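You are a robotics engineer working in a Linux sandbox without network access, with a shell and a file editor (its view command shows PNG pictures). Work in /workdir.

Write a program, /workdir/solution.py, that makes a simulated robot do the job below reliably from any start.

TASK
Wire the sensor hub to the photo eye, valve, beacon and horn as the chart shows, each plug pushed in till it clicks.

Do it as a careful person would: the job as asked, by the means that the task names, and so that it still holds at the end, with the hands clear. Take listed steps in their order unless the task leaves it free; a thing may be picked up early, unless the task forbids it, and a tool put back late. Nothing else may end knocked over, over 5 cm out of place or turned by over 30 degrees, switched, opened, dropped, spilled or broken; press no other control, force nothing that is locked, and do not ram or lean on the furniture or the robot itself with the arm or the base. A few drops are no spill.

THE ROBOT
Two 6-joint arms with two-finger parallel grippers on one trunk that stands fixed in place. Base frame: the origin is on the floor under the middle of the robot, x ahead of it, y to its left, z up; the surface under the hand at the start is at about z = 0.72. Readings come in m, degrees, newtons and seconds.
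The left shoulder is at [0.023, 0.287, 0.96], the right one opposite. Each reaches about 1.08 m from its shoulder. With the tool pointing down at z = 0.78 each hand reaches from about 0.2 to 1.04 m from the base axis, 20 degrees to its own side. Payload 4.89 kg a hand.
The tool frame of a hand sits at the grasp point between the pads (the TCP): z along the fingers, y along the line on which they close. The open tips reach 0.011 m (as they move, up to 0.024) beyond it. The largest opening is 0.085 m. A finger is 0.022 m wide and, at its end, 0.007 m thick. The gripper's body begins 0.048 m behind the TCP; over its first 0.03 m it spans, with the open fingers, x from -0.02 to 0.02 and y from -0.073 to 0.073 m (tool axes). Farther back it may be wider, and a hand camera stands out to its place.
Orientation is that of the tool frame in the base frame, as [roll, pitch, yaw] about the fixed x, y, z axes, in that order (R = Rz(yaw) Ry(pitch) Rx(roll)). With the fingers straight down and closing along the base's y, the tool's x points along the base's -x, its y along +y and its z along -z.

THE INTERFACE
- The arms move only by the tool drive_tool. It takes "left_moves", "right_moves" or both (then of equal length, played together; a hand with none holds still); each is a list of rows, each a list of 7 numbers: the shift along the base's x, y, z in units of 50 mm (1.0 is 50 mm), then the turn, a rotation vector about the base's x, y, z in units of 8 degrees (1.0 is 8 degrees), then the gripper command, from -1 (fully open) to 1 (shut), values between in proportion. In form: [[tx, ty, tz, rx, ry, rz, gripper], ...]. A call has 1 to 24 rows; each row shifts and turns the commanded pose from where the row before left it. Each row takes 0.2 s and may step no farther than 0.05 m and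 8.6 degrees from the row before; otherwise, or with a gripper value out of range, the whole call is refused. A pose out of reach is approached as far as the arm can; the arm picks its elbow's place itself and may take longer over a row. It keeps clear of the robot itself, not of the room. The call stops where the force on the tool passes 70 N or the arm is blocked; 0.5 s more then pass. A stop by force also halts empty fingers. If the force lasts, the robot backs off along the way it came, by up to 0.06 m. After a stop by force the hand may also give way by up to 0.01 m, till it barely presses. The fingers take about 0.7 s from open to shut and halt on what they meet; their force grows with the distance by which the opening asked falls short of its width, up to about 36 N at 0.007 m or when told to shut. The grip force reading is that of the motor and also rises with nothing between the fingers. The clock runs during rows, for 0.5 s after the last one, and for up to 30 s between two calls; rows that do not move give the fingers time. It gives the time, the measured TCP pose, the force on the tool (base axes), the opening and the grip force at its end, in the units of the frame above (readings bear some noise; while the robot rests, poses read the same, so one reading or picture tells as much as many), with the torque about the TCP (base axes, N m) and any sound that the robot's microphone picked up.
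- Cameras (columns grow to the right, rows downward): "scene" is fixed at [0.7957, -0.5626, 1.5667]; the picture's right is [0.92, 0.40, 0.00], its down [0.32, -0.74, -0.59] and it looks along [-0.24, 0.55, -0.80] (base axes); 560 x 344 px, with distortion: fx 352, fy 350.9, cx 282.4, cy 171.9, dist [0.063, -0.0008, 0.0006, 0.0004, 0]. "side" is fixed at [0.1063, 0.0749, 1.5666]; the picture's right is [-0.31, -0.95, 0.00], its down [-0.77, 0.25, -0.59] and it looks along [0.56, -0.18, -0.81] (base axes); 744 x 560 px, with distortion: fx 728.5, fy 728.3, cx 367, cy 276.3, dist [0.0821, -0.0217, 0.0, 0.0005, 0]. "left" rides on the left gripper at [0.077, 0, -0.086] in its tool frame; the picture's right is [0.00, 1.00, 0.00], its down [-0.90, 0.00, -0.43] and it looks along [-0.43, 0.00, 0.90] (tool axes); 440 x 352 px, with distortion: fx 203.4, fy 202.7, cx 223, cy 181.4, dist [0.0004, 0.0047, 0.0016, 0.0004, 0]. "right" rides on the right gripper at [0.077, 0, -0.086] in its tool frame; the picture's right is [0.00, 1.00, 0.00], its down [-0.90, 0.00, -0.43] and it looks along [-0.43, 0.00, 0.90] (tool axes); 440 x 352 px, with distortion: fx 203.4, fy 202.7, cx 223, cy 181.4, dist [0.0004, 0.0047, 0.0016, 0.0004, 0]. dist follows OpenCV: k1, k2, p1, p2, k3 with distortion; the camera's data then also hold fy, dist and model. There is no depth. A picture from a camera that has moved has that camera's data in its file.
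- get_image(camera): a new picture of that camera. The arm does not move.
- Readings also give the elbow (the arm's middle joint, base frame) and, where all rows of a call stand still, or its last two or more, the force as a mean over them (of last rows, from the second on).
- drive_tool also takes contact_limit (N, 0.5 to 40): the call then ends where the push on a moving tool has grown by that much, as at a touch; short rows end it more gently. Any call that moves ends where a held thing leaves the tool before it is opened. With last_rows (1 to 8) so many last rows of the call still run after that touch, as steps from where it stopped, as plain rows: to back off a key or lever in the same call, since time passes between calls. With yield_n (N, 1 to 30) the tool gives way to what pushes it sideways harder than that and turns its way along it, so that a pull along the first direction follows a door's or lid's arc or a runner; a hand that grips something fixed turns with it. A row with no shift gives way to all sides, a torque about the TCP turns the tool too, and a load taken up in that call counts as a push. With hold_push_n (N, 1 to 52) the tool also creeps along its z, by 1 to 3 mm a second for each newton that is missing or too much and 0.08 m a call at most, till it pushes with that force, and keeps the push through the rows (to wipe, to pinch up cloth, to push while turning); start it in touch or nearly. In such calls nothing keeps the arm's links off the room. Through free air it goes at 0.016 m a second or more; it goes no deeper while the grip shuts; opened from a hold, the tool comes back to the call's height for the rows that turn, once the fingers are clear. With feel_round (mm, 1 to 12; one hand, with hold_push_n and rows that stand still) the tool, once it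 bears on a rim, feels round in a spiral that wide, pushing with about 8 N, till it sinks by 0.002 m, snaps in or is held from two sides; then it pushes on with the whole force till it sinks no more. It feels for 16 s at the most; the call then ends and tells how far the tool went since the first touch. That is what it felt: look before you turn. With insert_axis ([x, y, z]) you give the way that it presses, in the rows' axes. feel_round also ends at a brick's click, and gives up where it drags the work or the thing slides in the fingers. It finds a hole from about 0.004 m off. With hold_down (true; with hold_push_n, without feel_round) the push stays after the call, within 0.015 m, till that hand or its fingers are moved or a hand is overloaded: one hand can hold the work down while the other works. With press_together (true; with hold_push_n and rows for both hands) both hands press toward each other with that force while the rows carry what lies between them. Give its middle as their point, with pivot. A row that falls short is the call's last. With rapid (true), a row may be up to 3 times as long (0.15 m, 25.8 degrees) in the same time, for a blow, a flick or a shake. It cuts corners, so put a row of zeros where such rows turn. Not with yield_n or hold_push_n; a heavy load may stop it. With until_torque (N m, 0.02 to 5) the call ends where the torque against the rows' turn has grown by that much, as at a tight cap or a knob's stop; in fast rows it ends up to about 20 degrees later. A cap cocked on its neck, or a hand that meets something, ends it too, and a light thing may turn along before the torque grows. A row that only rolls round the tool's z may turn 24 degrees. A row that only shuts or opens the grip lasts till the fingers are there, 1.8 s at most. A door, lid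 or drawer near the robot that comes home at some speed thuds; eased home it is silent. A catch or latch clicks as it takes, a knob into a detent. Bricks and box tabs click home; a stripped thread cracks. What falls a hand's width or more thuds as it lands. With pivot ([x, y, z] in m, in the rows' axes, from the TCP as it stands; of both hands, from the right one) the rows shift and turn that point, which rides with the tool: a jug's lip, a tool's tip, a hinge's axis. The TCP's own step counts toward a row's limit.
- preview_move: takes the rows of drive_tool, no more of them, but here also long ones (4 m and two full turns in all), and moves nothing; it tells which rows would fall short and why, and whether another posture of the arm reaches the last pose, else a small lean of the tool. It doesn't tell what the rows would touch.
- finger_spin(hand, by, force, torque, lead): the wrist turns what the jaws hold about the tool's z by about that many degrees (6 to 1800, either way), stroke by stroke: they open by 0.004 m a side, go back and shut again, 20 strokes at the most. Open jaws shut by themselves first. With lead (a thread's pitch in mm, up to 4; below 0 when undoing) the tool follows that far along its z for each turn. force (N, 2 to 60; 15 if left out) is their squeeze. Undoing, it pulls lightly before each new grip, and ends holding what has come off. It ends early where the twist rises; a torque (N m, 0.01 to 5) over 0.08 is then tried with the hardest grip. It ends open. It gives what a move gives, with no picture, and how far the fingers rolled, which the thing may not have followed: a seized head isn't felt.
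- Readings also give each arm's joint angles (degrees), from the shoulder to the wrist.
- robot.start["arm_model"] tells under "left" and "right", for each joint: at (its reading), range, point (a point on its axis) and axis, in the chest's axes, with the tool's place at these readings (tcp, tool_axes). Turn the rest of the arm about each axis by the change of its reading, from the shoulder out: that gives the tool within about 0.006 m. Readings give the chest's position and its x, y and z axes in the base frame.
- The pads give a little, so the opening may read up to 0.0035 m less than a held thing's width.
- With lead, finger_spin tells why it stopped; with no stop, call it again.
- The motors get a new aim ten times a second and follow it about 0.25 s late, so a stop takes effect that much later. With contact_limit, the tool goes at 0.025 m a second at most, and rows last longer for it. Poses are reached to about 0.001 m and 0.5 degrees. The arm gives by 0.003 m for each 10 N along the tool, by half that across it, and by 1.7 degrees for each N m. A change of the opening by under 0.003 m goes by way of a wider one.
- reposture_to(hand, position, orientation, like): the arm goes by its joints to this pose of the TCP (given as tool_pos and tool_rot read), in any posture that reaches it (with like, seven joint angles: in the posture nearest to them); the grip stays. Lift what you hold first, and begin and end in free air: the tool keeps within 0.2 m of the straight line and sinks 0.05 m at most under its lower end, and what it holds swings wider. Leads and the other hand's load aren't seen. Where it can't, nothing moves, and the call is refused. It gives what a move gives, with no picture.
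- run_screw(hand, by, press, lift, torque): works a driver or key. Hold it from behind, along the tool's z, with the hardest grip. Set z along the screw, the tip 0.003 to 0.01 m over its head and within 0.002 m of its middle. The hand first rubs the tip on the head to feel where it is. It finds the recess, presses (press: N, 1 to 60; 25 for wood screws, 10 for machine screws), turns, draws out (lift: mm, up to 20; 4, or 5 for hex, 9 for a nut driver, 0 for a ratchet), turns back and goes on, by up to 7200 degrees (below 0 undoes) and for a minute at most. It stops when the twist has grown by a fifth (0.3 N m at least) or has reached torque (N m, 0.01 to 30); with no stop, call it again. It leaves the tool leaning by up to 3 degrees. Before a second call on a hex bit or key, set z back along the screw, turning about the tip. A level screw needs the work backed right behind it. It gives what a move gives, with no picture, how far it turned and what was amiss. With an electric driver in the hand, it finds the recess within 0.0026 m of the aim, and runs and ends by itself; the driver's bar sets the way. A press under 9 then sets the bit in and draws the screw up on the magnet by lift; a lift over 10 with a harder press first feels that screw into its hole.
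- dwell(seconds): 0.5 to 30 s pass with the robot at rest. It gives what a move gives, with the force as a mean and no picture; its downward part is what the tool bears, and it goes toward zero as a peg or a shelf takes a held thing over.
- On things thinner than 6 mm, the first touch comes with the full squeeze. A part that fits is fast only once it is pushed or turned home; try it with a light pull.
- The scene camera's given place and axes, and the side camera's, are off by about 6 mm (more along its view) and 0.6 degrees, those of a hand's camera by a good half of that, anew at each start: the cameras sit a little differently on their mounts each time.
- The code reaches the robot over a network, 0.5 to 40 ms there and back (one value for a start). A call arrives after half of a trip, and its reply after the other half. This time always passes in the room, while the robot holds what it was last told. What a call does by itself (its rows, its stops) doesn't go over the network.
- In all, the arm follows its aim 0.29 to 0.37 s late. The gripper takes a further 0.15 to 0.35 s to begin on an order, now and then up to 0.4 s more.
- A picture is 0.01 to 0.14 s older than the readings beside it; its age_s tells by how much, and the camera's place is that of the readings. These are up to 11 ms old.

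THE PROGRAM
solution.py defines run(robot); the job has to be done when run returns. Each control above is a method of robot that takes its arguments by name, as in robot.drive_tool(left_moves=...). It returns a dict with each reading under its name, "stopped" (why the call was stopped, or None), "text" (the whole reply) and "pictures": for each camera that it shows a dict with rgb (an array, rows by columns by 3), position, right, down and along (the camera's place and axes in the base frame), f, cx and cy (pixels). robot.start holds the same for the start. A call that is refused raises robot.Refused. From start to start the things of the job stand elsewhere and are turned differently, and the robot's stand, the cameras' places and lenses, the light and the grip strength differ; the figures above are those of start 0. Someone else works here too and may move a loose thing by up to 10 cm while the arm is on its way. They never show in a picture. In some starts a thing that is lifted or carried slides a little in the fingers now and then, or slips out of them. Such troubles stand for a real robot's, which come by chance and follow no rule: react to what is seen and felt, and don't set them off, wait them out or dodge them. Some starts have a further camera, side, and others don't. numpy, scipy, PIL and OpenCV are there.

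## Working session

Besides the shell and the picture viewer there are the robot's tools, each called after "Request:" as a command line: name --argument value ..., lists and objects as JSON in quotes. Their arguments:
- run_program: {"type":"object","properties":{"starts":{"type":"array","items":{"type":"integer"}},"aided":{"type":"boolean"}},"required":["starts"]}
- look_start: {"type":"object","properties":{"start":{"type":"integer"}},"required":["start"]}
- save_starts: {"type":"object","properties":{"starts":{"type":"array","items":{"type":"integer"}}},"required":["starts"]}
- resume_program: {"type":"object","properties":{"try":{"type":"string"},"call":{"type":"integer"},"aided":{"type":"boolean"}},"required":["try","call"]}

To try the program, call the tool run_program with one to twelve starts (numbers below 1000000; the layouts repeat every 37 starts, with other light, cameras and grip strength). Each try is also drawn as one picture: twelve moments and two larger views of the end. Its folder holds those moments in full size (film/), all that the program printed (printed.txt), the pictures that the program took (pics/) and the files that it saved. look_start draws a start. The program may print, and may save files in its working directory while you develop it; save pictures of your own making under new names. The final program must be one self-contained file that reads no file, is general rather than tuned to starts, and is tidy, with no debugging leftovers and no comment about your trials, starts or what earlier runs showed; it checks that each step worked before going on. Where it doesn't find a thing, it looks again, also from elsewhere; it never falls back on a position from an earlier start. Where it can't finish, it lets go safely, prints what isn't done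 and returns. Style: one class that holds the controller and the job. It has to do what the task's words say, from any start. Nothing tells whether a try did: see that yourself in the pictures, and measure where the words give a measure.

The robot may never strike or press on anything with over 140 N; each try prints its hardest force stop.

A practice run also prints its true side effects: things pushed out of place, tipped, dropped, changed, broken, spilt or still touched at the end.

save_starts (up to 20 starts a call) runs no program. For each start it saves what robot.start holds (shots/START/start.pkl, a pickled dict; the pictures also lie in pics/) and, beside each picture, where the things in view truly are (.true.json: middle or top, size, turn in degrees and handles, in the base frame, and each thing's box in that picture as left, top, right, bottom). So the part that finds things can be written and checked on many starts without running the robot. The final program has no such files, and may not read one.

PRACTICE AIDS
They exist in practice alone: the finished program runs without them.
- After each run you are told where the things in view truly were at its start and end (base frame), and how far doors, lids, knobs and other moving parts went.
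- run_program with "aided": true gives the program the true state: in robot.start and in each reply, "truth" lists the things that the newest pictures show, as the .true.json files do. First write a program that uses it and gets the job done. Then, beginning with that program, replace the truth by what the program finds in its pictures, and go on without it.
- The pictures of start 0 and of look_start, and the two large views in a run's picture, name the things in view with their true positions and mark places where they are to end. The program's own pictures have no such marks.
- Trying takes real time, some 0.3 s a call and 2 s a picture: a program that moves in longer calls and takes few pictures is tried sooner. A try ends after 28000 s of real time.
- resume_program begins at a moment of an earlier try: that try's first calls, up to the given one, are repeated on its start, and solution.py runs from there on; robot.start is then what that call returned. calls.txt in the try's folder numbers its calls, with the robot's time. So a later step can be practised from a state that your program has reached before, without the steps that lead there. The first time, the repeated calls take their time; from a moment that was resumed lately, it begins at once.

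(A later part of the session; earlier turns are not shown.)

View /tmp/a.png

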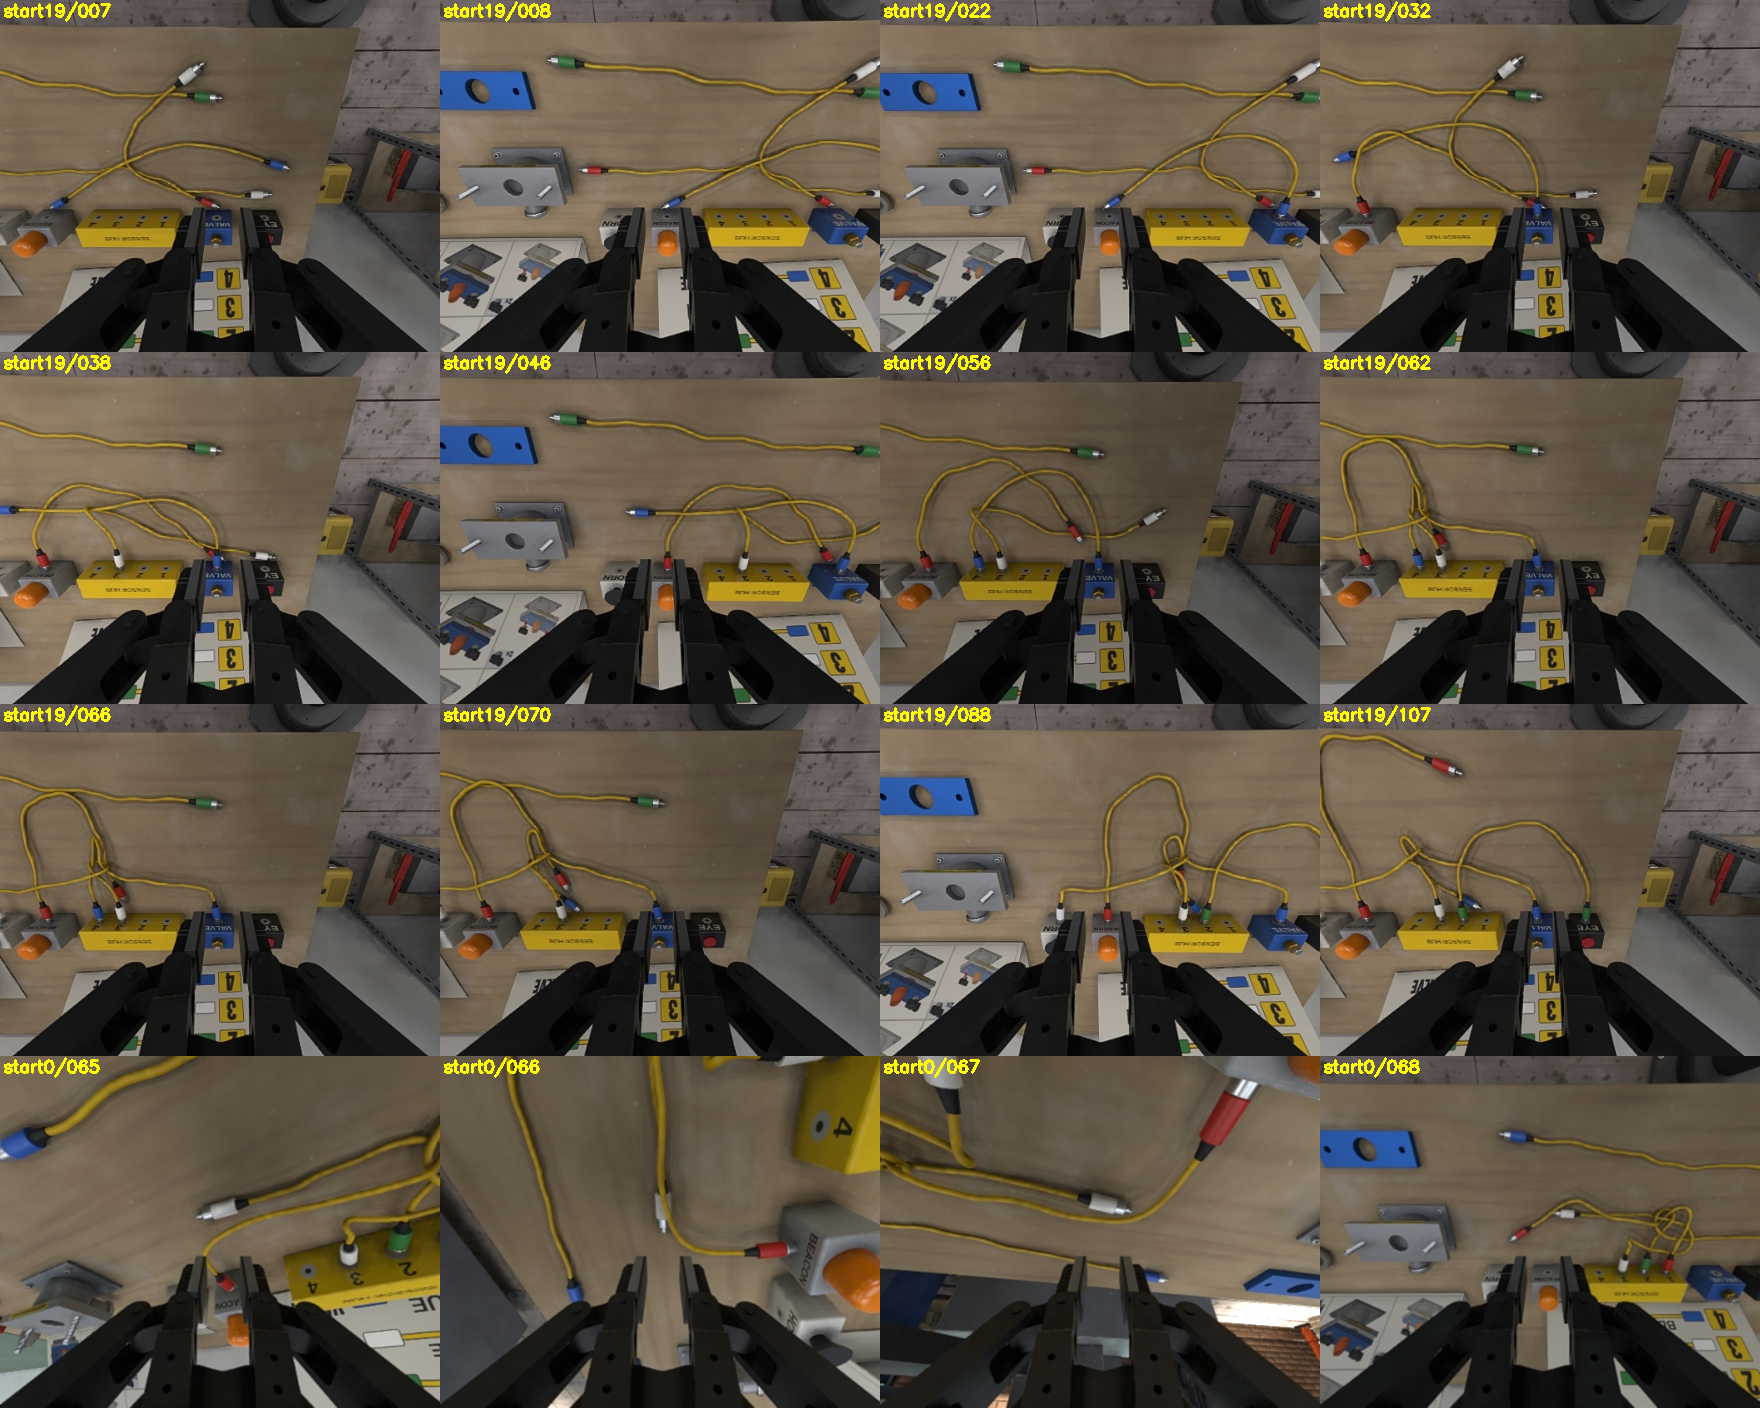

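```bash
cd /workdir && cat build.sh && wc -l src/* && cat src/00_head.py src/dbg.py src/10_motion.py
```

```text
#!/bin/bash
cd /workdir
cat src/00_head.py src/dbg.py $(ls src/[1-9]*.py) > solution.py && python -m py_compile solution.py && python -m pyflakes solution.py 2>/dev/null; wc -l solution.py
  210 src/00_head.py
  160 src/10_motion.py
  165 src/20_row.py
  120 src/30_plugs.py
  122 src/35_seek.py
  163 src/40_plan.py
  247 src/50_act.py
   83 src/60_job.py
   19 src/dbg.py
   16 src/t_stage1.py
 1305 total
"""Wire the sensor hub to the photo eye, valve, beacon and horn.

All planning is done in the bench frame: its origin is at the foot of the
hub's front face, x runs to the right along the row of devices, y points into
their faces and z up. Lengths are in metres and angles in degrees.
"""
from functools import lru_cache
from itertools import product
from types import SimpleNamespace

import cv2
import numpy as np
from scipy import ndimage
from scipy.optimize import least_squares
from scipy.spatial.transform import Rotation
from scipy.special import expit

# The wiring chart: colour of the plugs -> (hub port, device).
CHART = {"red": ("port 1", "beacon"), "green": ("port 2", "eye"),
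         "white": ("port 3", "horn"), "blue": ("port 4", "valve")}

# The row of devices: the place of each socket along it.
SOCKETS = {"eye": -0.250, "valve": -0.160, "port 1": -0.063, "port 2": -0.021,
           "port 3": 0.021, "port 4": 0.063, "beacon": 0.160, "horn": 0.250}
SOCKET_HEIGHT = 0.030
BOX_HEIGHT, BOX_DEPTH = 0.058, 0.044

# What stands on the bench beside the leads, as boxes (x0, x1, y0, y1, z0, z1).
FITTINGS = {
    name: [(SOCKETS[name] - 0.0275, SOCKETS[name] + 0.0275, 0, BOX_DEPTH, 0, BOX_HEIGHT),
           (SOCKETS[name] - 0.018, SOCKETS[name] + 0.018, 0.004, 0.04, BOX_HEIGHT, top)]
    for name, top in (("eye", 0.066), ("valve", 0.086), ("beacon", 0.094), ("horn", 0.088))}
FITTINGS["hub"] = [(-0.085, 0.085, 0, BOX_DEPTH, 0, BOX_HEIGHT)]
FITTINGS["jig"] = [(0.340, 0.460, -0.124, -0.035, 0, 0.010), (0.360, 0.440, -0.120, 0, 0, 0.051),
                   (0.328, 0.472, -0.114, -0.046, 0.051, 0.062),
                   (0.340, 0.460, -0.085, -0.076, 0.062, 0.094)]
FITTINGS["plate"] = [(0.366, 0.510, -0.240, -0.188, 0, 0.010)]
FITTINGS["charts"] = [(-0.5, 0.7, 0.045, 0.4, 0, 0.06), (-0.5, 0.7, 0.07, 0.4, 0.06, 0.12),
                      (-0.5, 0.7, 0.10, 0.4, 0.12, 0.28)]
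# The fittings that share a colour with some part of a lead.
LOOKALIKES = {"red": ("eye",), "green": (), "blue": ("valve", "plate"),
              "white": ("beacon", "horn", "jig"), "boot": ("eye", "valve", "jig"),
              "cable": ("hub", "beacon", "jig")}
TABLE_Z = 0.72
TABLE_CORNER = np.array([-0.36, -0.30])  # its left and its front edge
PLAN_CORNER, PLAN_CELL, PLAN_SHAPE = np.array([-0.42, -0.36]), 0.001, (420, 880)

# A plug along its axis, from the middle of its coloured body.
BOOT_END, BODY_HALF, NUT_END, PIN_END = -0.023, 0.0124, 0.022, 0.031
PLUG_RADIUS, CABLE_RADIUS, CABLE_LENGTH = 0.007, 0.0025, 0.39
BOOT_RADII = (0.0035, 0.0055)
SEATED = 0.019  # from a socket's face to the middle of the plug in it

FINGER_REACH = 0.0238  # how far the nearly shut fingertips stand beyond the TCP
MAX_OPENING, PLUG_OPENING, CABLE_OPENING = 0.085, 0.022, 0.014
CAMERA_IN_TOOL = np.array([0.077, 0.0, -0.086])
# Views of the bench: the spot (x, y), the camera's heading, its slope and its distance.
OVERVIEWS = [(-0.17, -0.12, 90, 72, 0.36), (0.17, -0.12, 90, 72, 0.36)]
SEARCH_VIEWS = [(-0.28, -0.06, 150, 60, 0.30), (-0.10, -0.01, 90, 60, 0.26), (0.0, -0.24, 90, 70, 0.30),
                (0.10, -0.01, 90, 60, 0.26), (0.30, -0.06, 20, 50, 0.30)]
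UP = np.array([0.0, 0.0, 1.0])
INWARD = np.array([0.0, 1.0, 0.0])


def direction(heading, pitch=0.0):
    """Unit vector with this heading that rises by this pitch."""
    h, p = np.radians(heading), np.radians(pitch)
    return np.array([np.cos(h) * np.cos(p), np.sin(h) * np.cos(p), np.sin(p)])


def turn(axes, angles):
    return Rotation.from_euler(axes, angles, degrees=True).as_matrix()


def attitude(heading, lean=0.0, roll=0.0):
    """Tool axes with the fingers down and the camera behind the heading.

    Lean swings the fingers forward; roll turns the hand about the heading.
    """
    return turn("ZXY", [heading, roll, -lean]) @ np.diag([-1.0, 1.0, -1.0])


def bearing(vectors):
    return np.degrees(np.arctan2(vectors[..., 1], vectors[..., 0]))


def wrap(angle):
    return (angle + 180.0) % 360.0 - 180.0


def ramp(value, low, high):
    """0 at low, 1 at high, linear between."""
    return np.clip((value - low) / (high - low), 0.0, 1.0)


def corners(box):
    return np.array([(x, y, z) for x in box[:2] for y in box[2:4] for z in box[4:]])


def project(view, points):
    """Pixels of points in a view."""
    c = (np.asarray(points) - view.position) @ view.axes.T
    depth = np.maximum(c[..., 2], 1e-3)
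    x, y = c[..., 0] / depth, c[..., 1] / depth
    k1, k2, p1, p2, k3 = view.dist
    r2 = np.minimum(x * x + y * y, 3.0)
    gain = 1 + r2 * (k1 + r2 * (k2 + r2 * k3))
    xd = x * gain + 2 * p1 * x * y + p2 * (r2 + 2 * x * x)
    yd = y * gain + p1 * (r2 + 2 * y * y) + 2 * p2 * x * y
    return np.stack([view.lens[0, 0] * xd + view.lens[0, 2],
                     view.lens[1, 1] * yd + view.lens[1, 2]], axis=-1)


def rays_of(view, pixels):
    """Unit rays through a list of pixels."""
    flat = cv2.undistortPoints(np.asarray(pixels, float).reshape(-1, 1, 2), view.lens, view.dist)
    rays = np.c_[flat.reshape(-1, 2), np.ones(len(flat))] @ view.axes
    return rays / np.linalg.norm(rays, axis=1, keepdims=True)


def sample(view, image, points, outside=0.0):
    """Values of an image of this view at points, given as rows by columns by 3."""
    pixels = project(view, points).astype(np.float32)
    return cv2.remap(image, pixels, None, cv2.INTER_LINEAR,
                     borderMode=cv2.BORDER_CONSTANT, borderValue=(outside,) * 4)


def lattice(origin, across, down, columns, rows):
    """Points origin + column * across + row * down."""
    return (np.asarray(origin) + np.arange(columns)[None, :, None] * np.asarray(across)
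            + np.arange(rows)[:, None, None] * np.asarray(down))


def silhouette(view, solids):
    """Mask of the pixels that convex solids, given by their corners, cover."""
    mask = np.zeros(view.rgb.shape[:2], np.uint8)
    for solid in solids:
        parts = np.linspace(0, 1, 9)[:, None, None, None]
        points = (solid[:, None] * parts + solid * (1 - parts)).reshape(-1, 3)
        points = points[(points - view.position) @ view.axes[2] > 0.01]
        if len(points):
            pixels = np.round(np.clip(project(view, points), -4000, 4000) * 16).astype(np.int32)
            cv2.fillConvexPoly(mask, cv2.convexHull(pixels), 1, shift=4)
    return mask


def hand_boxes(opening):
    """The hand as boxes in the tool frame; the first four are pads and their backs."""
    s = opening / 2
    dz = np.sqrt(0.0575 ** 2 - (s - 0.0057) ** 2) - 0.0573
    half = [(-0.011, 0.011, s, s + 0.007, dz - 0.014, dz + FINGER_REACH),
            (-0.007, 0.007, s + 0.007, s + 0.0135, dz - 0.020, dz + 0.017),
            (-0.014, 0.014, s, s + 0.016, dz - 0.040, dz - 0.014),
            (-0.014, 0.014, s + 0.016, s + 0.031, dz - 0.036, dz - 0.021),
            (-0.014, 0.014, s + 0.016, min(s + 0.041, 0.073), -0.052, dz - 0.036),
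            (-0.020, 0.020, min(s, 0.008), s + 0.014, -0.090, dz - 0.040),
            (-0.010, 0.010, 0.0, 0.073, -0.100, -0.051)]
    boxes = [box for x0, x1, y0, y1, z0, z1 in half
             for box in ((x0, x1, y0, y1, z0, z1), (x0, x1, -y1, -y0, z0, z1))]
    return boxes + [(-0.038, 0.038, -0.040, 0.040, -0.200, -0.100),
                    (-0.057, -0.032, -0.015, 0.015, -0.125, -0.083),
                    (0.038, 0.100, -0.015, 0.015, -0.130, -0.083)]


@lru_cache(maxsize=None)
def hand_points(opening):
    """Points all over the hand's surface, in the tool frame."""
    points = []
    for box in hand_boxes(opening):
        ticks = [np.linspace(low, high, int((high - low) / 0.007) + 2)
                 for low, high in zip(box[0::2], box[1::2])]
        grid = np.stack(np.meshgrid(*ticks), axis=-1).reshape(-1, 3)
        points.append(grid[((grid == box[0::2]) | (grid == box[1::2])).any(axis=1)])
    return np.concatenate(points)


def on_plan(plan, points):
    """Values of a plan of the bench under points."""
    cells = (np.asarray(points)[..., :2] - PLAN_CORNER) / PLAN_CELL
    return ndimage.map_coordinates(plan, np.moveaxis(cells[..., ::-1], -1, 0), order=1)


def draw_on_plan(plan, points, width, value):
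    cells = np.round((np.asarray(points)[:, :2] - PLAN_CORNER) / PLAN_CELL).astype(np.int32)
    cv2.polylines(plan, [cells], False, value, int(width / PLAN_CELL))


def plug_cover(eye, rays, centre, axis, blur):
    """How much the cable, the boot, the coloured body and the metal nose fill each ray."""
    offset, slope = eye - centre, rays @ axis
    sine = np.sqrt(np.maximum(1 - slope ** 2, 1e-4))
    aside = np.abs(rays @ np.cross(offset, axis)) / sine
    along = (offset @ axis - (rays @ offset) * slope) / sine ** 2

    def cylinder(first, last, radius):
        chord = np.abs(slope) * np.sqrt(np.maximum(radius ** 2 - aside ** 2, 0))
        inside = np.minimum(along - first, last - along) * sine + chord
        return expit(np.minimum(radius - aside, inside) / blur)

    taper = np.interp(along, (BOOT_END, -BODY_HALF), BOOT_RADII)
    parts = [cylinder(-0.1, BOOT_END, CABLE_RADIUS), cylinder(BOOT_END, -BODY_HALF, taper),
             cylinder(-BODY_HALF, BODY_HALF, PLUG_RADIUS),
             np.maximum(cylinder(BODY_HALF, NUT_END, 0.006), cylinder(NUT_END, PIN_END, 0.0023))]
    shown = list(parts)
    for i, joint in enumerate((BOOT_END, -BODY_HALF, BODY_HALF)):
        front, back = (i, i + 1) if offset @ axis < joint else (i + 1, i)
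        shown[back] = np.minimum(shown[back], 1 - parts[front])
    return shown


import pickle, time
np.set_printoptions(precision=1, suppress=True, linewidth=250)
VERBOSE = False
_T0 = time.time()
def log(*a):
    with open("log.txt", "a") as f:
        print(*a, file=f)
_K = [0]
def keep(job, view):
    _K[0] += 1
    log("VIEW", _K[0])
    d = dict(view.__dict__); d["state"] = dict(origin=job.origin, axes=job.axes, mount=job.mount, pose=job.pose(), width=job.width(), sockets=job.sockets, wired=set(job.wired), readings={k: v for k, v in job.readings.items() if k not in ("pictures",)})
    pickle.dump(d, open(f"view{_K[0]:03d}.pkl", "wb"))
def note(name, **d):
    pickle.dump(d, open(f"{name}{_K[0]:03d}.pkl", "wb"))
def summary(job):
    print("setbacks", {k: v for k, v in job.setbacks.items() if v}, "clock", job.readings["clock"], "views", _K[0])


class Wiring:
    """The controller and the job."""

    def __init__(self, robot):
        self.robot = robot
        self.readings = dict(robot.start)
        self.hand = "right"
        self.origin = np.array([0.0, 0.0, TABLE_Z])  # of the bench frame
        self.axes = np.eye(3)                        # its axes, as columns
        self.mount = np.zeros(6)                     # error of the hand camera's mount
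        self.sockets = {name: np.array([x, 0.0, SOCKET_HEIGHT])
                        for name, x in SOCKETS.items()}
        self.aim = {hand: self.measured(hand) for hand in ("left", "right")}
        self.opening = {"left": MAX_OPENING, "right": MAX_OPENING}
        self.sounds = ""
        self.wired = set()                           # sockets whose plugs have clicked
        self.setbacks = {name: 0 for name in SOCKETS}
        self.attempts = []                           # (place, kind) of what has failed there

    def tried(self, kind, place, within=0.01):
        """How often this kind of step has failed near a place."""
        return sum(kind == other and np.linalg.norm((place - spot)[:2]) < within
                   for spot, other in self.attempts)

    # ------------------------------------------------------------------ moving

    def measured(self, hand):
        """Place and axes of a tool in the base frame."""
        return (np.array(self.readings[f"{hand}_tool_pos"], float),
                turn("xyz", self.readings[f"{hand}_tool_rot"]))

    def pose(self):
        """Place and axes of the working tool in the bench frame."""
        place, axes = self.measured(self.hand)
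        return (place - self.origin) @ self.axes, self.axes.T @ axes

    def force(self):
        return np.array(self.readings[f"{self.hand}_wrist_force"]) @ self.axes

    def width(self):
        return self.readings[f"{self.hand}_width"]

    def drive(self, steps, **options):
        """Play steps (shift, rotation vector; base frame); returns why they stopped."""
        grip = 1 - 2 * self.opening[self.hand] / MAX_OPENING
        rows = [[float(v) for v in (*(shift / 0.05), *(spin / 8), grip)]
                for shift, spin in steps]
        for first in range(0, len(rows), 24):
            reply = self.robot.drive_tool(
                **{f"{self.hand}_moves": rows[first:first + 24]}, **options)
            self.readings.update(reply)
            self.sounds += " ".join(line for line in reply["text"].splitlines()
                                    if line.startswith("heard"))
            log("drive", reply["clock"], self.pose()[0] * 1000, self.force(), self.width(), (reply["stopped"] or "")[:70], [l for l in reply["text"].splitlines() if not l.startswith(("left", "right", "clock", "chest", "stopped"))] or "")  #DBG
            if reply["stopped"]:
                return reply["stopped"]
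        return None

    def follow(self, poses, pace=0.045, rest=0, **options):
        """Move through poses of the bench frame; returns why the hand stopped short.

        The aim, which the rows are counted from, is drawn toward the measured
        pose after each move, so that the arm's standing errors are taken out.
        """
        place, axes = self.aim[self.hand]
        steps = []
        for to_place, to_axes in poses:
            to_place, to_axes = self.origin + self.axes @ to_place, self.axes @ to_axes
            shift = to_place - place
            spin = Rotation.from_matrix(to_axes @ axes.T).as_rotvec(degrees=True)
            count = int(np.ceil(max(np.linalg.norm(shift) / pace,
                                    np.linalg.norm(spin) / 8.4, 1e-6)))
            steps += [(shift / count, spin / count)] * count
            place, axes = to_place, to_axes
        stopped = self.drive(steps + [(np.zeros(3), np.zeros(3))] * rest, **options)
        at_place, at_axes = self.measured(self.hand)
        slant = Rotation.from_matrix(at_axes @ axes.T)
        off = np.linalg.norm(at_place - place)
        if np.linalg.norm(self.force()) > 3 and not stopped:
            self.aim[self.hand] = place, axes
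        else:
            pull = 1.0 if stopped or off > 0.003 else 0.4
            twist = 1.0 if slant.magnitude() > np.radians(1.5) else 0.3
            self.aim[self.hand] = (
                place + pull * (at_place - place),
                Rotation.from_rotvec(twist * slant.as_rotvec()).as_matrix() @ axes)
        return stopped

    def move(self, place, axes, **options):
        return self.follow([(place, axes)], **options)

    def set_opening(self, opening):
        if opening != self.opening[self.hand]:
            self.opening[self.hand] = opening
            self.drive([(np.zeros(3), np.zeros(3))])

    def heading(self):
        """Heading of the working tool, unwrapped about the way that its arm points."""
        place, axes = self.pose()
        return self.unwrapped(place, np.degrees(np.arctan2(-axes[0, 1], axes[1, 1])))

    def unwrapped(self, place, heading):
        """The heading, within half a turn of the way that the arm points there."""
        away = place - self.shoulder(self.hand)
        outward = np.degrees(np.arctan2(away[1], away[0]))
        return outward + wrap(heading - outward)

    def shoulder(self, hand):
        point = self.robot.start["arm_model"][hand]["point"][0]
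        base = np.add(self.robot.start["chest position"], point)
        return (base - self.origin) @ self.axes

    def arm_margin(self, place, axes, hand=None):
        """How much farther the arm could stretch at this pose; below 0 it is out of reach."""
        hand = hand or self.hand
        side = 1.0 if hand == "right" else -1.0
        upper_and_fore, offset, knuckle, tool = 0.817, 0.134, 0.1, 0.242
        wrist = place - tool * axes[:, 2] - self.shoulder(hand)
        out = np.hypot(wrist[0], wrist[1])
        if out < 0.3:
            return -1.0
        swing = np.degrees(np.arctan2(wrist[1], wrist[0]) - side * np.arcsin(offset / out))
        across = direction(swing + 90)
        link = np.cross(axes[:, 2], across)
        link /= np.linalg.norm(link)
        roll = np.degrees(np.arctan2(link @ axes[:, 1], -link @ axes[:, 0]))
        if abs(roll) > 165:
            return -1.0
        return upper_and_fore - np.linalg.norm(wrist - knuckle * link - side * offset * across)

    def travel(self, place, heading, lean=0.0, roll=0.0, over=0.13, **options):
        """Go to a pose by way of a height, turning the wrist the way that its joint allows."""
        start, axes = self.pose()
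        first, last = self.heading(), self.unwrapped(place, heading)
        high = max(over, min(start[2], place[2]))
        raised = np.append(start[:2], max(high, start[2]))
        above = np.append(place[:2], max(high, place[2]))
        goal = attitude(last, lean, roll)
        tilts = Rotation.from_matrix([turn("z", -first) @ axes, turn("z", -last) @ goal])
        change = (tilts[1] * tilts[0].inv()).as_rotvec()
        count = int(np.ceil(max(np.linalg.norm(above - raised) / options.get("pace", 0.045),
                                abs(last - first) / 7.0,
                                np.degrees(np.linalg.norm(change)) / 4.5, 1e-6)))
        poses = [(raised, axes)] if raised[2] > start[2] + 0.002 else []
        for part in np.linspace(0, 1, count + 1)[1:]:
            tilt = (Rotation.from_rotvec(part * change) * tilts[0]).as_matrix()
            poses.append((raised + part * (above - raised),
                          turn("z", first + part * (last - first)) @ tilt))
        if above[2] > place[2]:
            poses.append((place, goal))
        return self.follow(poses, **options)

    def park(self):
        """Raise the hand and draw it back toward its shoulder."""
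        place, axes = self.pose()
        place[2] = max(place[2], 0.46)
        shoulder = self.shoulder(self.hand)
        forward = self.axes.T @ np.array([0.27, 0.0, 0.0])
        self.follow([(place, axes), (np.append((shoulder + forward)[:2], place[2]), axes)])
```

```bash
cd /workdir && cat src/20_row.py src/30_plugs.py
```

```text
    # ----------------------------------------------------------------- looking

    def view_of(self, picture, mount=None):
        """A picture with its camera's place in the bench frame."""
        view = SimpleNamespace(
            picture=picture, rgb=picture["rgb"],
            lens=np.array([[picture["f"], 0, picture["cx"]],
                           [0, picture.get("fy", picture["f"]), picture["cy"]], [0, 0, 1.0]]),
            dist=np.array(picture.get("dist", np.zeros(5)), float))
        self.place_view(view, np.zeros(6) if mount is None else mount)
        return view

    def place_view(self, view, mount):
        picture = view.picture
        axes = np.array([picture["right"], picture["down"], picture["along"]], float)
        view.position = (picture["position"] + mount[:3] @ axes - self.origin) @ self.axes
        view.axes = Rotation.from_rotvec(mount[3:]).as_matrix() @ axes @ self.axes

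    def look(self):
        """A new view from the working hand; view.clear marks what the hand does not hide."""
        picture = self.robot.get_image(camera=self.hand)["pictures"][self.hand]
        view = self.view_of(picture, self.mount)
        place, axes = self.pose()
        parts = [place + corners(box) @ axes.T for box in hand_boxes(self.width())[:-3]]
        view.clear = 1 - cv2.dilate(silhouette(view, parts), np.ones((5, 5), np.uint8))
        keep(self, view)  #DBG
        return view

    def look_at(self, spot, heading, slope, distance):
        """A view of a spot from this far, looking along the heading and down by the slope."""
        lean = 90 - slope - 17
        camera = spot - distance * direction(heading, -slope)
        self.travel(camera - attitude(heading, lean) @ CAMERA_IN_TOOL, heading, lean, rest=2)
        return self.look()

    # ---------------------------------------------------------- finding the row

    def row_in(self, picture):
        """Best match (score, origin, heading) of the devices' coloured tops in a picture."""
        view = self.view_of(picture)
        rgb = view.rgb.astype(np.float32) + 4
        cast = np.median(rgb.reshape(-1, 3), axis=0) / np.float32([1.1, 1.0, 0.9])
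        red, green, blue = np.log(rgb / cast).transpose(2, 0, 1)
        cues = np.dstack([
            ramp(green - blue, 0.55, 0.9) * ramp(red - green, 0.55, 0.4) * ramp(red - green, -0.1, 0),
            ramp(blue - red, 0.15, 0.5),
            ramp(red - green, 0.4, 0.6) * ramp(green - blue, 0.4, 0.8)]).astype(np.float32)
        cell = 0.005
        points = lattice([0.1, -1.0, TABLE_Z + BOX_HEIGHT], [cell, 0, 0], [0, cell, 0], 240, 400)
        plan = cv2.blur(sample(view, cues, (points - self.origin) @ self.axes), (3, 3))
        rows, columns = np.nonzero(cv2.blur(plan[..., 0], (5, 5)) > 0.6)
        pattern = [  # weight, cue, places from the middle of the hub's top
            (2.0, 0, [(x, y) for x in np.linspace(-0.075, 0.075, 7) for y in (-0.014, 0, 0.014)]),
            (-0.5, 0, [(x, y) for x in (-0.1, 0.1) for y in (-0.012, 0.012)]
             + [(x, 0.034) for x in (-0.06, -0.02, 0.02, 0.06)]),
            (1.0, 1, [(SOCKETS["valve"] + x, y) for x in (-0.018, 0.018) for y in (-0.013, 0.013)]),
            (1.0, 2, [(SOCKETS["beacon"] + x, y) for x in (-0.006, 0.006) for y in (-0.006, 0.006)])]
        best = (0.0, None, None)
        for heading in range(-180, 180, 2) if len(rows) else ():
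            axes = turn("z", heading)
            score = 0
            for weight, cue, places in pattern:
                step = np.round(np.array(places) @ axes[:2, :2].T / cell).astype(int)
                score = score + weight * plan[np.clip(rows[:, None] + step[:, 1], 0, 399),
                                              np.clip(columns[:, None] + step[:, 0], 0, 239),
                                              cue].mean(axis=1)
            i = score.argmax()
            if score[i] > best[0]:
                top = points[rows[i], columns[i]]
                best = (score[i], top - axes @ [0, BOX_DEPTH / 2, BOX_HEIGHT], heading)
        return best

    def hole_scores(self, view, spot, wide, high):
        """How much each place of the faces, round about a spot, looks like a socket."""
        cell = 0.0005
        columns, rows = int(wide / cell) + 17, int(high / cell) + 17
        points = lattice(spot - cell * np.array([columns, 0, rows]), [cell, 0, 0], [0, 0, cell],
                         2 * columns + 1, 2 * rows + 1)
        grey = np.log(sample(view, view.rgb.astype(np.float32).mean(axis=2), points) + 8)
        seen = sample(view, view.clear.astype(np.float32), points)
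        radius = np.hypot(*np.mgrid[-17:18, -17:18]) * cell
        hole, ring = ramp(radius, 0.0036, 0.0026), ramp(abs(radius - 0.0064), 0.002, 0.001)

        def mean(image, weights):
            return cv2.filter2D(image, -1, (weights / weights.sum()).astype(np.float32))

        level = mean(grey, ring)
        spread = np.sqrt(np.maximum(mean(grey * grey, ring) - level ** 2, 0))
        score = (level - mean(grey, hole) - spread) * (mean(seen, ring) > 0.99)
        return score[17:-17, 17:-17], points[17:-17, 17:-17]

    def hole_in(self, view, spot, reach):
        """Pixel of the socket within reach of a spot, or None."""
        score, points = self.hole_scores(view, spot, reach, reach)
        row, column = np.unravel_index(score.argmax(), score.shape)
        if score[row, column] < 0.2 or not 1 < min(row, column) <= max(row, column) < len(score) - 2:
            return None
        peak = np.s_[max(row - 4, 0):row + 5, max(column - 4, 0):column + 5]
        weights = np.maximum(score[peak] - 0.8 * score[row, column], 0)
        return project(view, np.tensordot(weights, points[peak], 2) / weights.sum())

    def fit_row(self, sightings):
        """Fit the bench frame, the camera's mount and the sockets to (view, socket, pixel)s."""
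        views = list({id(view): view for view, _, _ in sightings}.values())
        heading = np.arctan2(self.axes[1, 0], self.axes[0, 0])
        nominal = np.array([(x, 0, SOCKET_HEIGHT) for x in SOCKETS.values()])
        pixels = np.array([pixel for _, _, pixel in sightings])

        def misfit(p):
            self.origin, self.axes, self.mount = p[:3], turn("z", np.degrees(p[3])), p[4:10]
            self.sockets = dict(zip(SOCKETS, nominal + p[10:].reshape(-1, 3)))
            for view in views:
                self.place_view(view, self.mount)
            seen = np.array([project(view, self.sockets[name]) for view, name, _ in sightings])
            errors = (seen - pixels) / 0.25
            errors /= (1 + (errors ** 2).sum(axis=1, keepdims=True) / 9) ** 0.25
            return np.r_[errors.ravel(), (p[2] - TABLE_Z) / 0.002, p[4:7] / 0.004,
                         p[7:10] / 0.007, p[10:] / 0.0005]

        guess = np.r_[self.origin, heading, self.mount, np.zeros(nominal.size)]
        errors = misfit(least_squares(misfit, guess, x_scale=0.001).x)
        return 0.25 * np.median(np.linalg.norm(errors[:pixels.size].reshape(-1, 2), axis=1))

    def match_row(self, view):
        """Shift and turn the bench frame till all its sockets meet holes in the view."""
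        score, points = self.hole_scores(view, SOCKET_HEIGHT * UP, 0.32, 0.06)
        score = cv2.blur(cv2.dilate(np.clip(score, 0, 0.8), np.ones((5, 7), np.uint8)), (3, 3))
        shifts = lattice([-0.045, -0.045, 0], [0.001, 0, 0], [0, 0.0015, 0], 91, 61).reshape(-1, 3)
        sockets = np.array(list(self.sockets.values()))
        best = (-1.0, None, None)
        for angle in np.arange(-7, 7.1, 0.4):
            rays = shifts[:, None] + sockets @ turn("z", angle).T - view.position
            spots = view.position - rays * (view.position[1] / rays[..., 1:2])
            cells = np.round((spots - points[0, 0]) / 0.0005).astype(int)
            total = score[np.clip(cells[..., 2], 0, score.shape[0] - 1),
                          np.clip(cells[..., 0], 0, score.shape[1] - 1)].sum(axis=1)
            if total.max() > best[0]:
                best = (total.max(), shifts[total.argmax()], angle)
        self.origin = self.origin + self.axes @ best[1]
        self.axes = self.axes @ turn("z", best[2])
        self.place_view(view, self.mount)
        log("match", best)  #DBG

    def measure_row(self):
        """Sight the sockets from several sides; returns whether they fit the row."""
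        view = self.look_at(SOCKET_HEIGHT * UP, 90, 45, 0.32)
        self.match_row(view)
        sightings = []
        for x, heading, slope, distance in (
                (None, 0, 0, 0), (0.12, 120, 52, 0.21), (0.19, 65, 38, 0.20), (0.0, 90, 33, 0.18),
                (-0.12, 60, 52, 0.21), (-0.19, 115, 40, 0.20)):
            if x is not None:
                view = self.look_at(np.array([x, 0, SOCKET_HEIGHT]), heading, slope, distance)
            for name, spot in self.sockets.items():
                away = view.position - spot
                if -away[1] > 0.4 * np.linalg.norm(away):
                    pixel = self.hole_in(view, spot, 0.009)
                    if pixel is not None:
                        sightings.append((view, name, pixel))
            if len(sightings) < 5:
                return False
            error = self.fit_row(sightings)
            log("fit", len(sightings), error, self.origin * 1000, self.mount * 1000)  #DBG
        return len(sightings) >= 16 and error < 0.6

    # ------------------------------------------------------- finding the leads

    def add_cues(self, view):
        """Per pixel, how much it looks like each part of a lead, and whether that tells."""
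        rgb = view.rgb.astype(np.float32)
        bench = lattice([-0.34, -0.29, 0], [0.005, 0, 0], [0, 0.005, 0], 132, 56)
        seen = sample(view, view.clear.astype(np.float32), bench) > 0.99
        wood = np.median(sample(view, rgb, bench)[seen] if seen.any() else rgb[view.clear > 0], axis=0)
        red, green, blue = np.log(rgb / wood + 0.04).transpose(2, 0, 1)
        warm, yellow, light = red - green, green - blue, (red + green + blue) / 3
        cues = {"red": ramp(warm, 0.15, 0.65) * ramp(yellow, 0.35, 0.15),
                "green": ramp(-warm, 0.15, 0.5) * ramp(yellow, -0.2, -0.05),
                "blue": ramp(-yellow, 0.25, 0.6) * ramp(-warm, 0.1, 0.25),
                "white": (ramp(-yellow, 0.04, 0.17) * ramp(-yellow, 0.5, 0.38)
                          * ramp(warm, 0.15, 0.05) * ramp(light, -0.15, 0.25)),
                "boot": (ramp(light, -0.45, -0.95) * ramp(abs(warm + 0.1), 0.4, 0.25)
                         * ramp(abs(yellow + 0.1), 0.4, 0.25)),
                "cable": ramp(yellow, 0.15, 0.55) * ramp(abs(warm), 0.35, 0.22)}
        view.known, view.cues = {}, {}
        for part, cue in cues.items():
            alike = silhouette(view, [corners(box) for name in LOOKALIKES[part]
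                                      for box in FITTINGS[name]])
            known = view.clear * (1 - cv2.dilate(alike, np.ones((3, 3), np.uint8)))
            view.known[part] = known.astype(np.float32)
            view.cues[part] = (cue * known).astype(np.float32)

    def plan_of(self, views, part, height):
        """A cue seen from above at a height, weighted toward the near and steep views."""
        points = lattice([*PLAN_CORNER, height], [PLAN_CELL, 0, 0], [0, PLAN_CELL, 0], *PLAN_SHAPE[::-1])
        total = weight = 0
        for view in views:
            distance = np.linalg.norm(points - view.position, axis=2)
            trust = (0.2 / distance) ** 4 * (view.position[2] / distance) ** 8
            total = total + trust * sample(view, view.cues[part], points)
            weight = weight + trust * sample(view, view.known[part], points)
        return (total / np.maximum(weight, 1e-12)).astype(np.float32)

    def plugs_in(self, view, colour):
        """The plugs of a colour that lie on the bench in a view, the best match first."""
        plan = self.plan_of([view], colour, PLUG_RADIUS)
        for socket in self.wired.intersection(CHART[colour]):
            ends = self.sockets[socket] - np.outer([0.0, SEATED + BODY_HALF], INWARD)
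            rays = ends - view.position
            draw_on_plan(plan, view.position + rays * (PLUG_RADIUS - view.position[2]) / rays[:, 2:], 0.024, 0)
        blobs = cv2.GaussianBlur(plan, (0, 0), 4) - cv2.GaussianBlur(plan, (0, 0), 14)
        peaks = (blobs >= cv2.dilate(blobs, np.ones((21, 21), np.uint8))) & (blobs > 0.2)
        pattern = [  # weight, part, places along and across a plug
            (1.0, colour, [(x, y) for x in (-0.009, -0.003, 0.003, 0.009) for y in (-0.003, 0.003)]),
            (-1.0, colour, [(x, y) for x in (-0.009, 0, 0.009) for y in (-0.014, 0.014)]
             + [(-0.02, 0), (-0.026, 0), (0.038, 0)]),
            (1.0, "boot", [(x, 0) for x in (-0.015, -0.0175, -0.02)]),
            (0.5, "cable", [(x, 0) for x in (-0.027, -0.031, -0.035)])]
        shifts = lattice([-0.009, -0.009, 0], [0.0015, 0, 0], [0, 0.0015, 0], 13, 13).reshape(-1, 3)
        headings = np.arange(0, 360, 10)
        plugs = []
        spots = sorted(zip(-blobs[peaks], *np.nonzero(peaks)))[:12]
        for _, row, column in spots:
            centres = np.append(PLAN_CORNER + PLAN_CELL * np.array([column, row]), PLUG_RADIUS) + shifts
            score = 0
            for weight, part, places in pattern:
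                turned = np.c_[places, np.zeros(len(places))] @ turn("z", headings[:, None]).transpose(0, 2, 1)
                points = (centres[:, None, None] + turned).reshape(-1, len(places), 3)
                score = score + weight * sample(view, view.cues[part], points).mean(axis=1)
            i, j = divmod(score.argmax(), len(headings))
            if score.max() > 0.75:
                plug = self.fit_plug([view], colour, centres[i], headings[j], spread=(0.02, 0.0005, 0.5))
                if plug.match > 0.4 and all(np.linalg.norm(plug.centre - other.centre) > 0.012
                                             for other in plugs):
                    plugs.append(plug)
                log("  cand", colour, centres[i] * 1000, headings[j], round(float(score.max()), 2), round(plug.match, 2)) if VERBOSE else 0  #DBG
        return sorted(plugs, key=lambda plug: -plug.match)

    def plug_pixels(self, view, colour, centre, axis):
        """Rays round a plug in a view, with their cues and weights for each part."""
        ends = project(view, [centre + (BOOT_END + 0.004) * axis, centre + BODY_HALF * axis])
        scale = view.lens[0, 0] / np.linalg.norm(centre - view.position)
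        mask = np.zeros(view.clear.shape, np.uint8)
        cv2.line(mask, *(tuple(end) for end in np.clip(np.round(ends), -999, 999).astype(int).tolist()),
                 1, int(0.027 * scale) + 2)
        inside = np.nonzero(mask & view.clear)
        if len(inside[0]) < 30:
            return None
        cues = np.array([view.cues[part][inside] for part in ("cable", "boot", colour)])
        weights = np.array([view.known[part][inside] for part in ("cable", "boot", colour)])
        weights[1:] *= 1 - cues[0]
        return SimpleNamespace(eye=view.position, rays=rays_of(view, np.c_[inside[::-1]]),
                               pixel=1 / scale, cues=cues, weights=weights * [[0.7], [0.5], [1.0]])

    def fit_plug(self, views, colour, centre, heading, pitch=0.0, spread=(0.02, 0.01, 15.0)):
        """Fit a plug to views. Spread is the doubt in the guess: level, in height and in pitch."""
        guess = np.r_[centre, heading, pitch]
        doubt = np.array([spread[0], spread[0], spread[1], 1000 * spread[0], spread[2]])

        def compare(p, patch, blur):
            *parts, nose = plug_cover(patch.eye, patch.rays, p[:3], direction(*p[3:]),
                                      blur * patch.pixel)
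            weights = patch.weights * (1 - np.outer([0, 1, colour == "white"], nose))
            return weights * parts, weights * patch.cues

        def misfit(p, patches, blur):
            return np.concatenate([np.subtract(*compare(p, patch, blur)).ravel() for patch in patches]
                                  + [0.7 * (p - guess) / doubt])

        p = guess
        for blur in (1.0, 0.45):
            patches = [self.plug_pixels(view, colour, p[:3], direction(*p[3:])) for view in views]
            patches = [patch for patch in patches if patch]
            p = least_squares(misfit, p, args=(patches, blur), x_scale=[0.001] * 3 + [3, 3],
                              max_nfev=15, xtol=1e-4, ftol=1e-3).x
        matches = []
        for patch in patches:
            model, cues = compare(p, patch, blur)
            _, boot, body = 2 * (model * cues).sum(axis=1) / ((model ** 2 + cues ** 2).sum(axis=1) + 0.5)
            _, boot_seen, seen = model.sum(axis=1) * patch.pixel ** 2 / (4 * BODY_HALF * PLUG_RADIUS)
            boot = max(boot, 0.5 * ramp(boot_seen, 0.08, 0.03))
            matches.append(body ** 2 * np.sqrt(boot) * ramp(seen, 0.15, 0.4))
        match = np.mean(matches) if matches else 0.0
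        return SimpleNamespace(colour=colour, centre=p[:3], heading=p[3], pitch=p[4],
                               axis=direction(*p[3:]), match=float(match))
```

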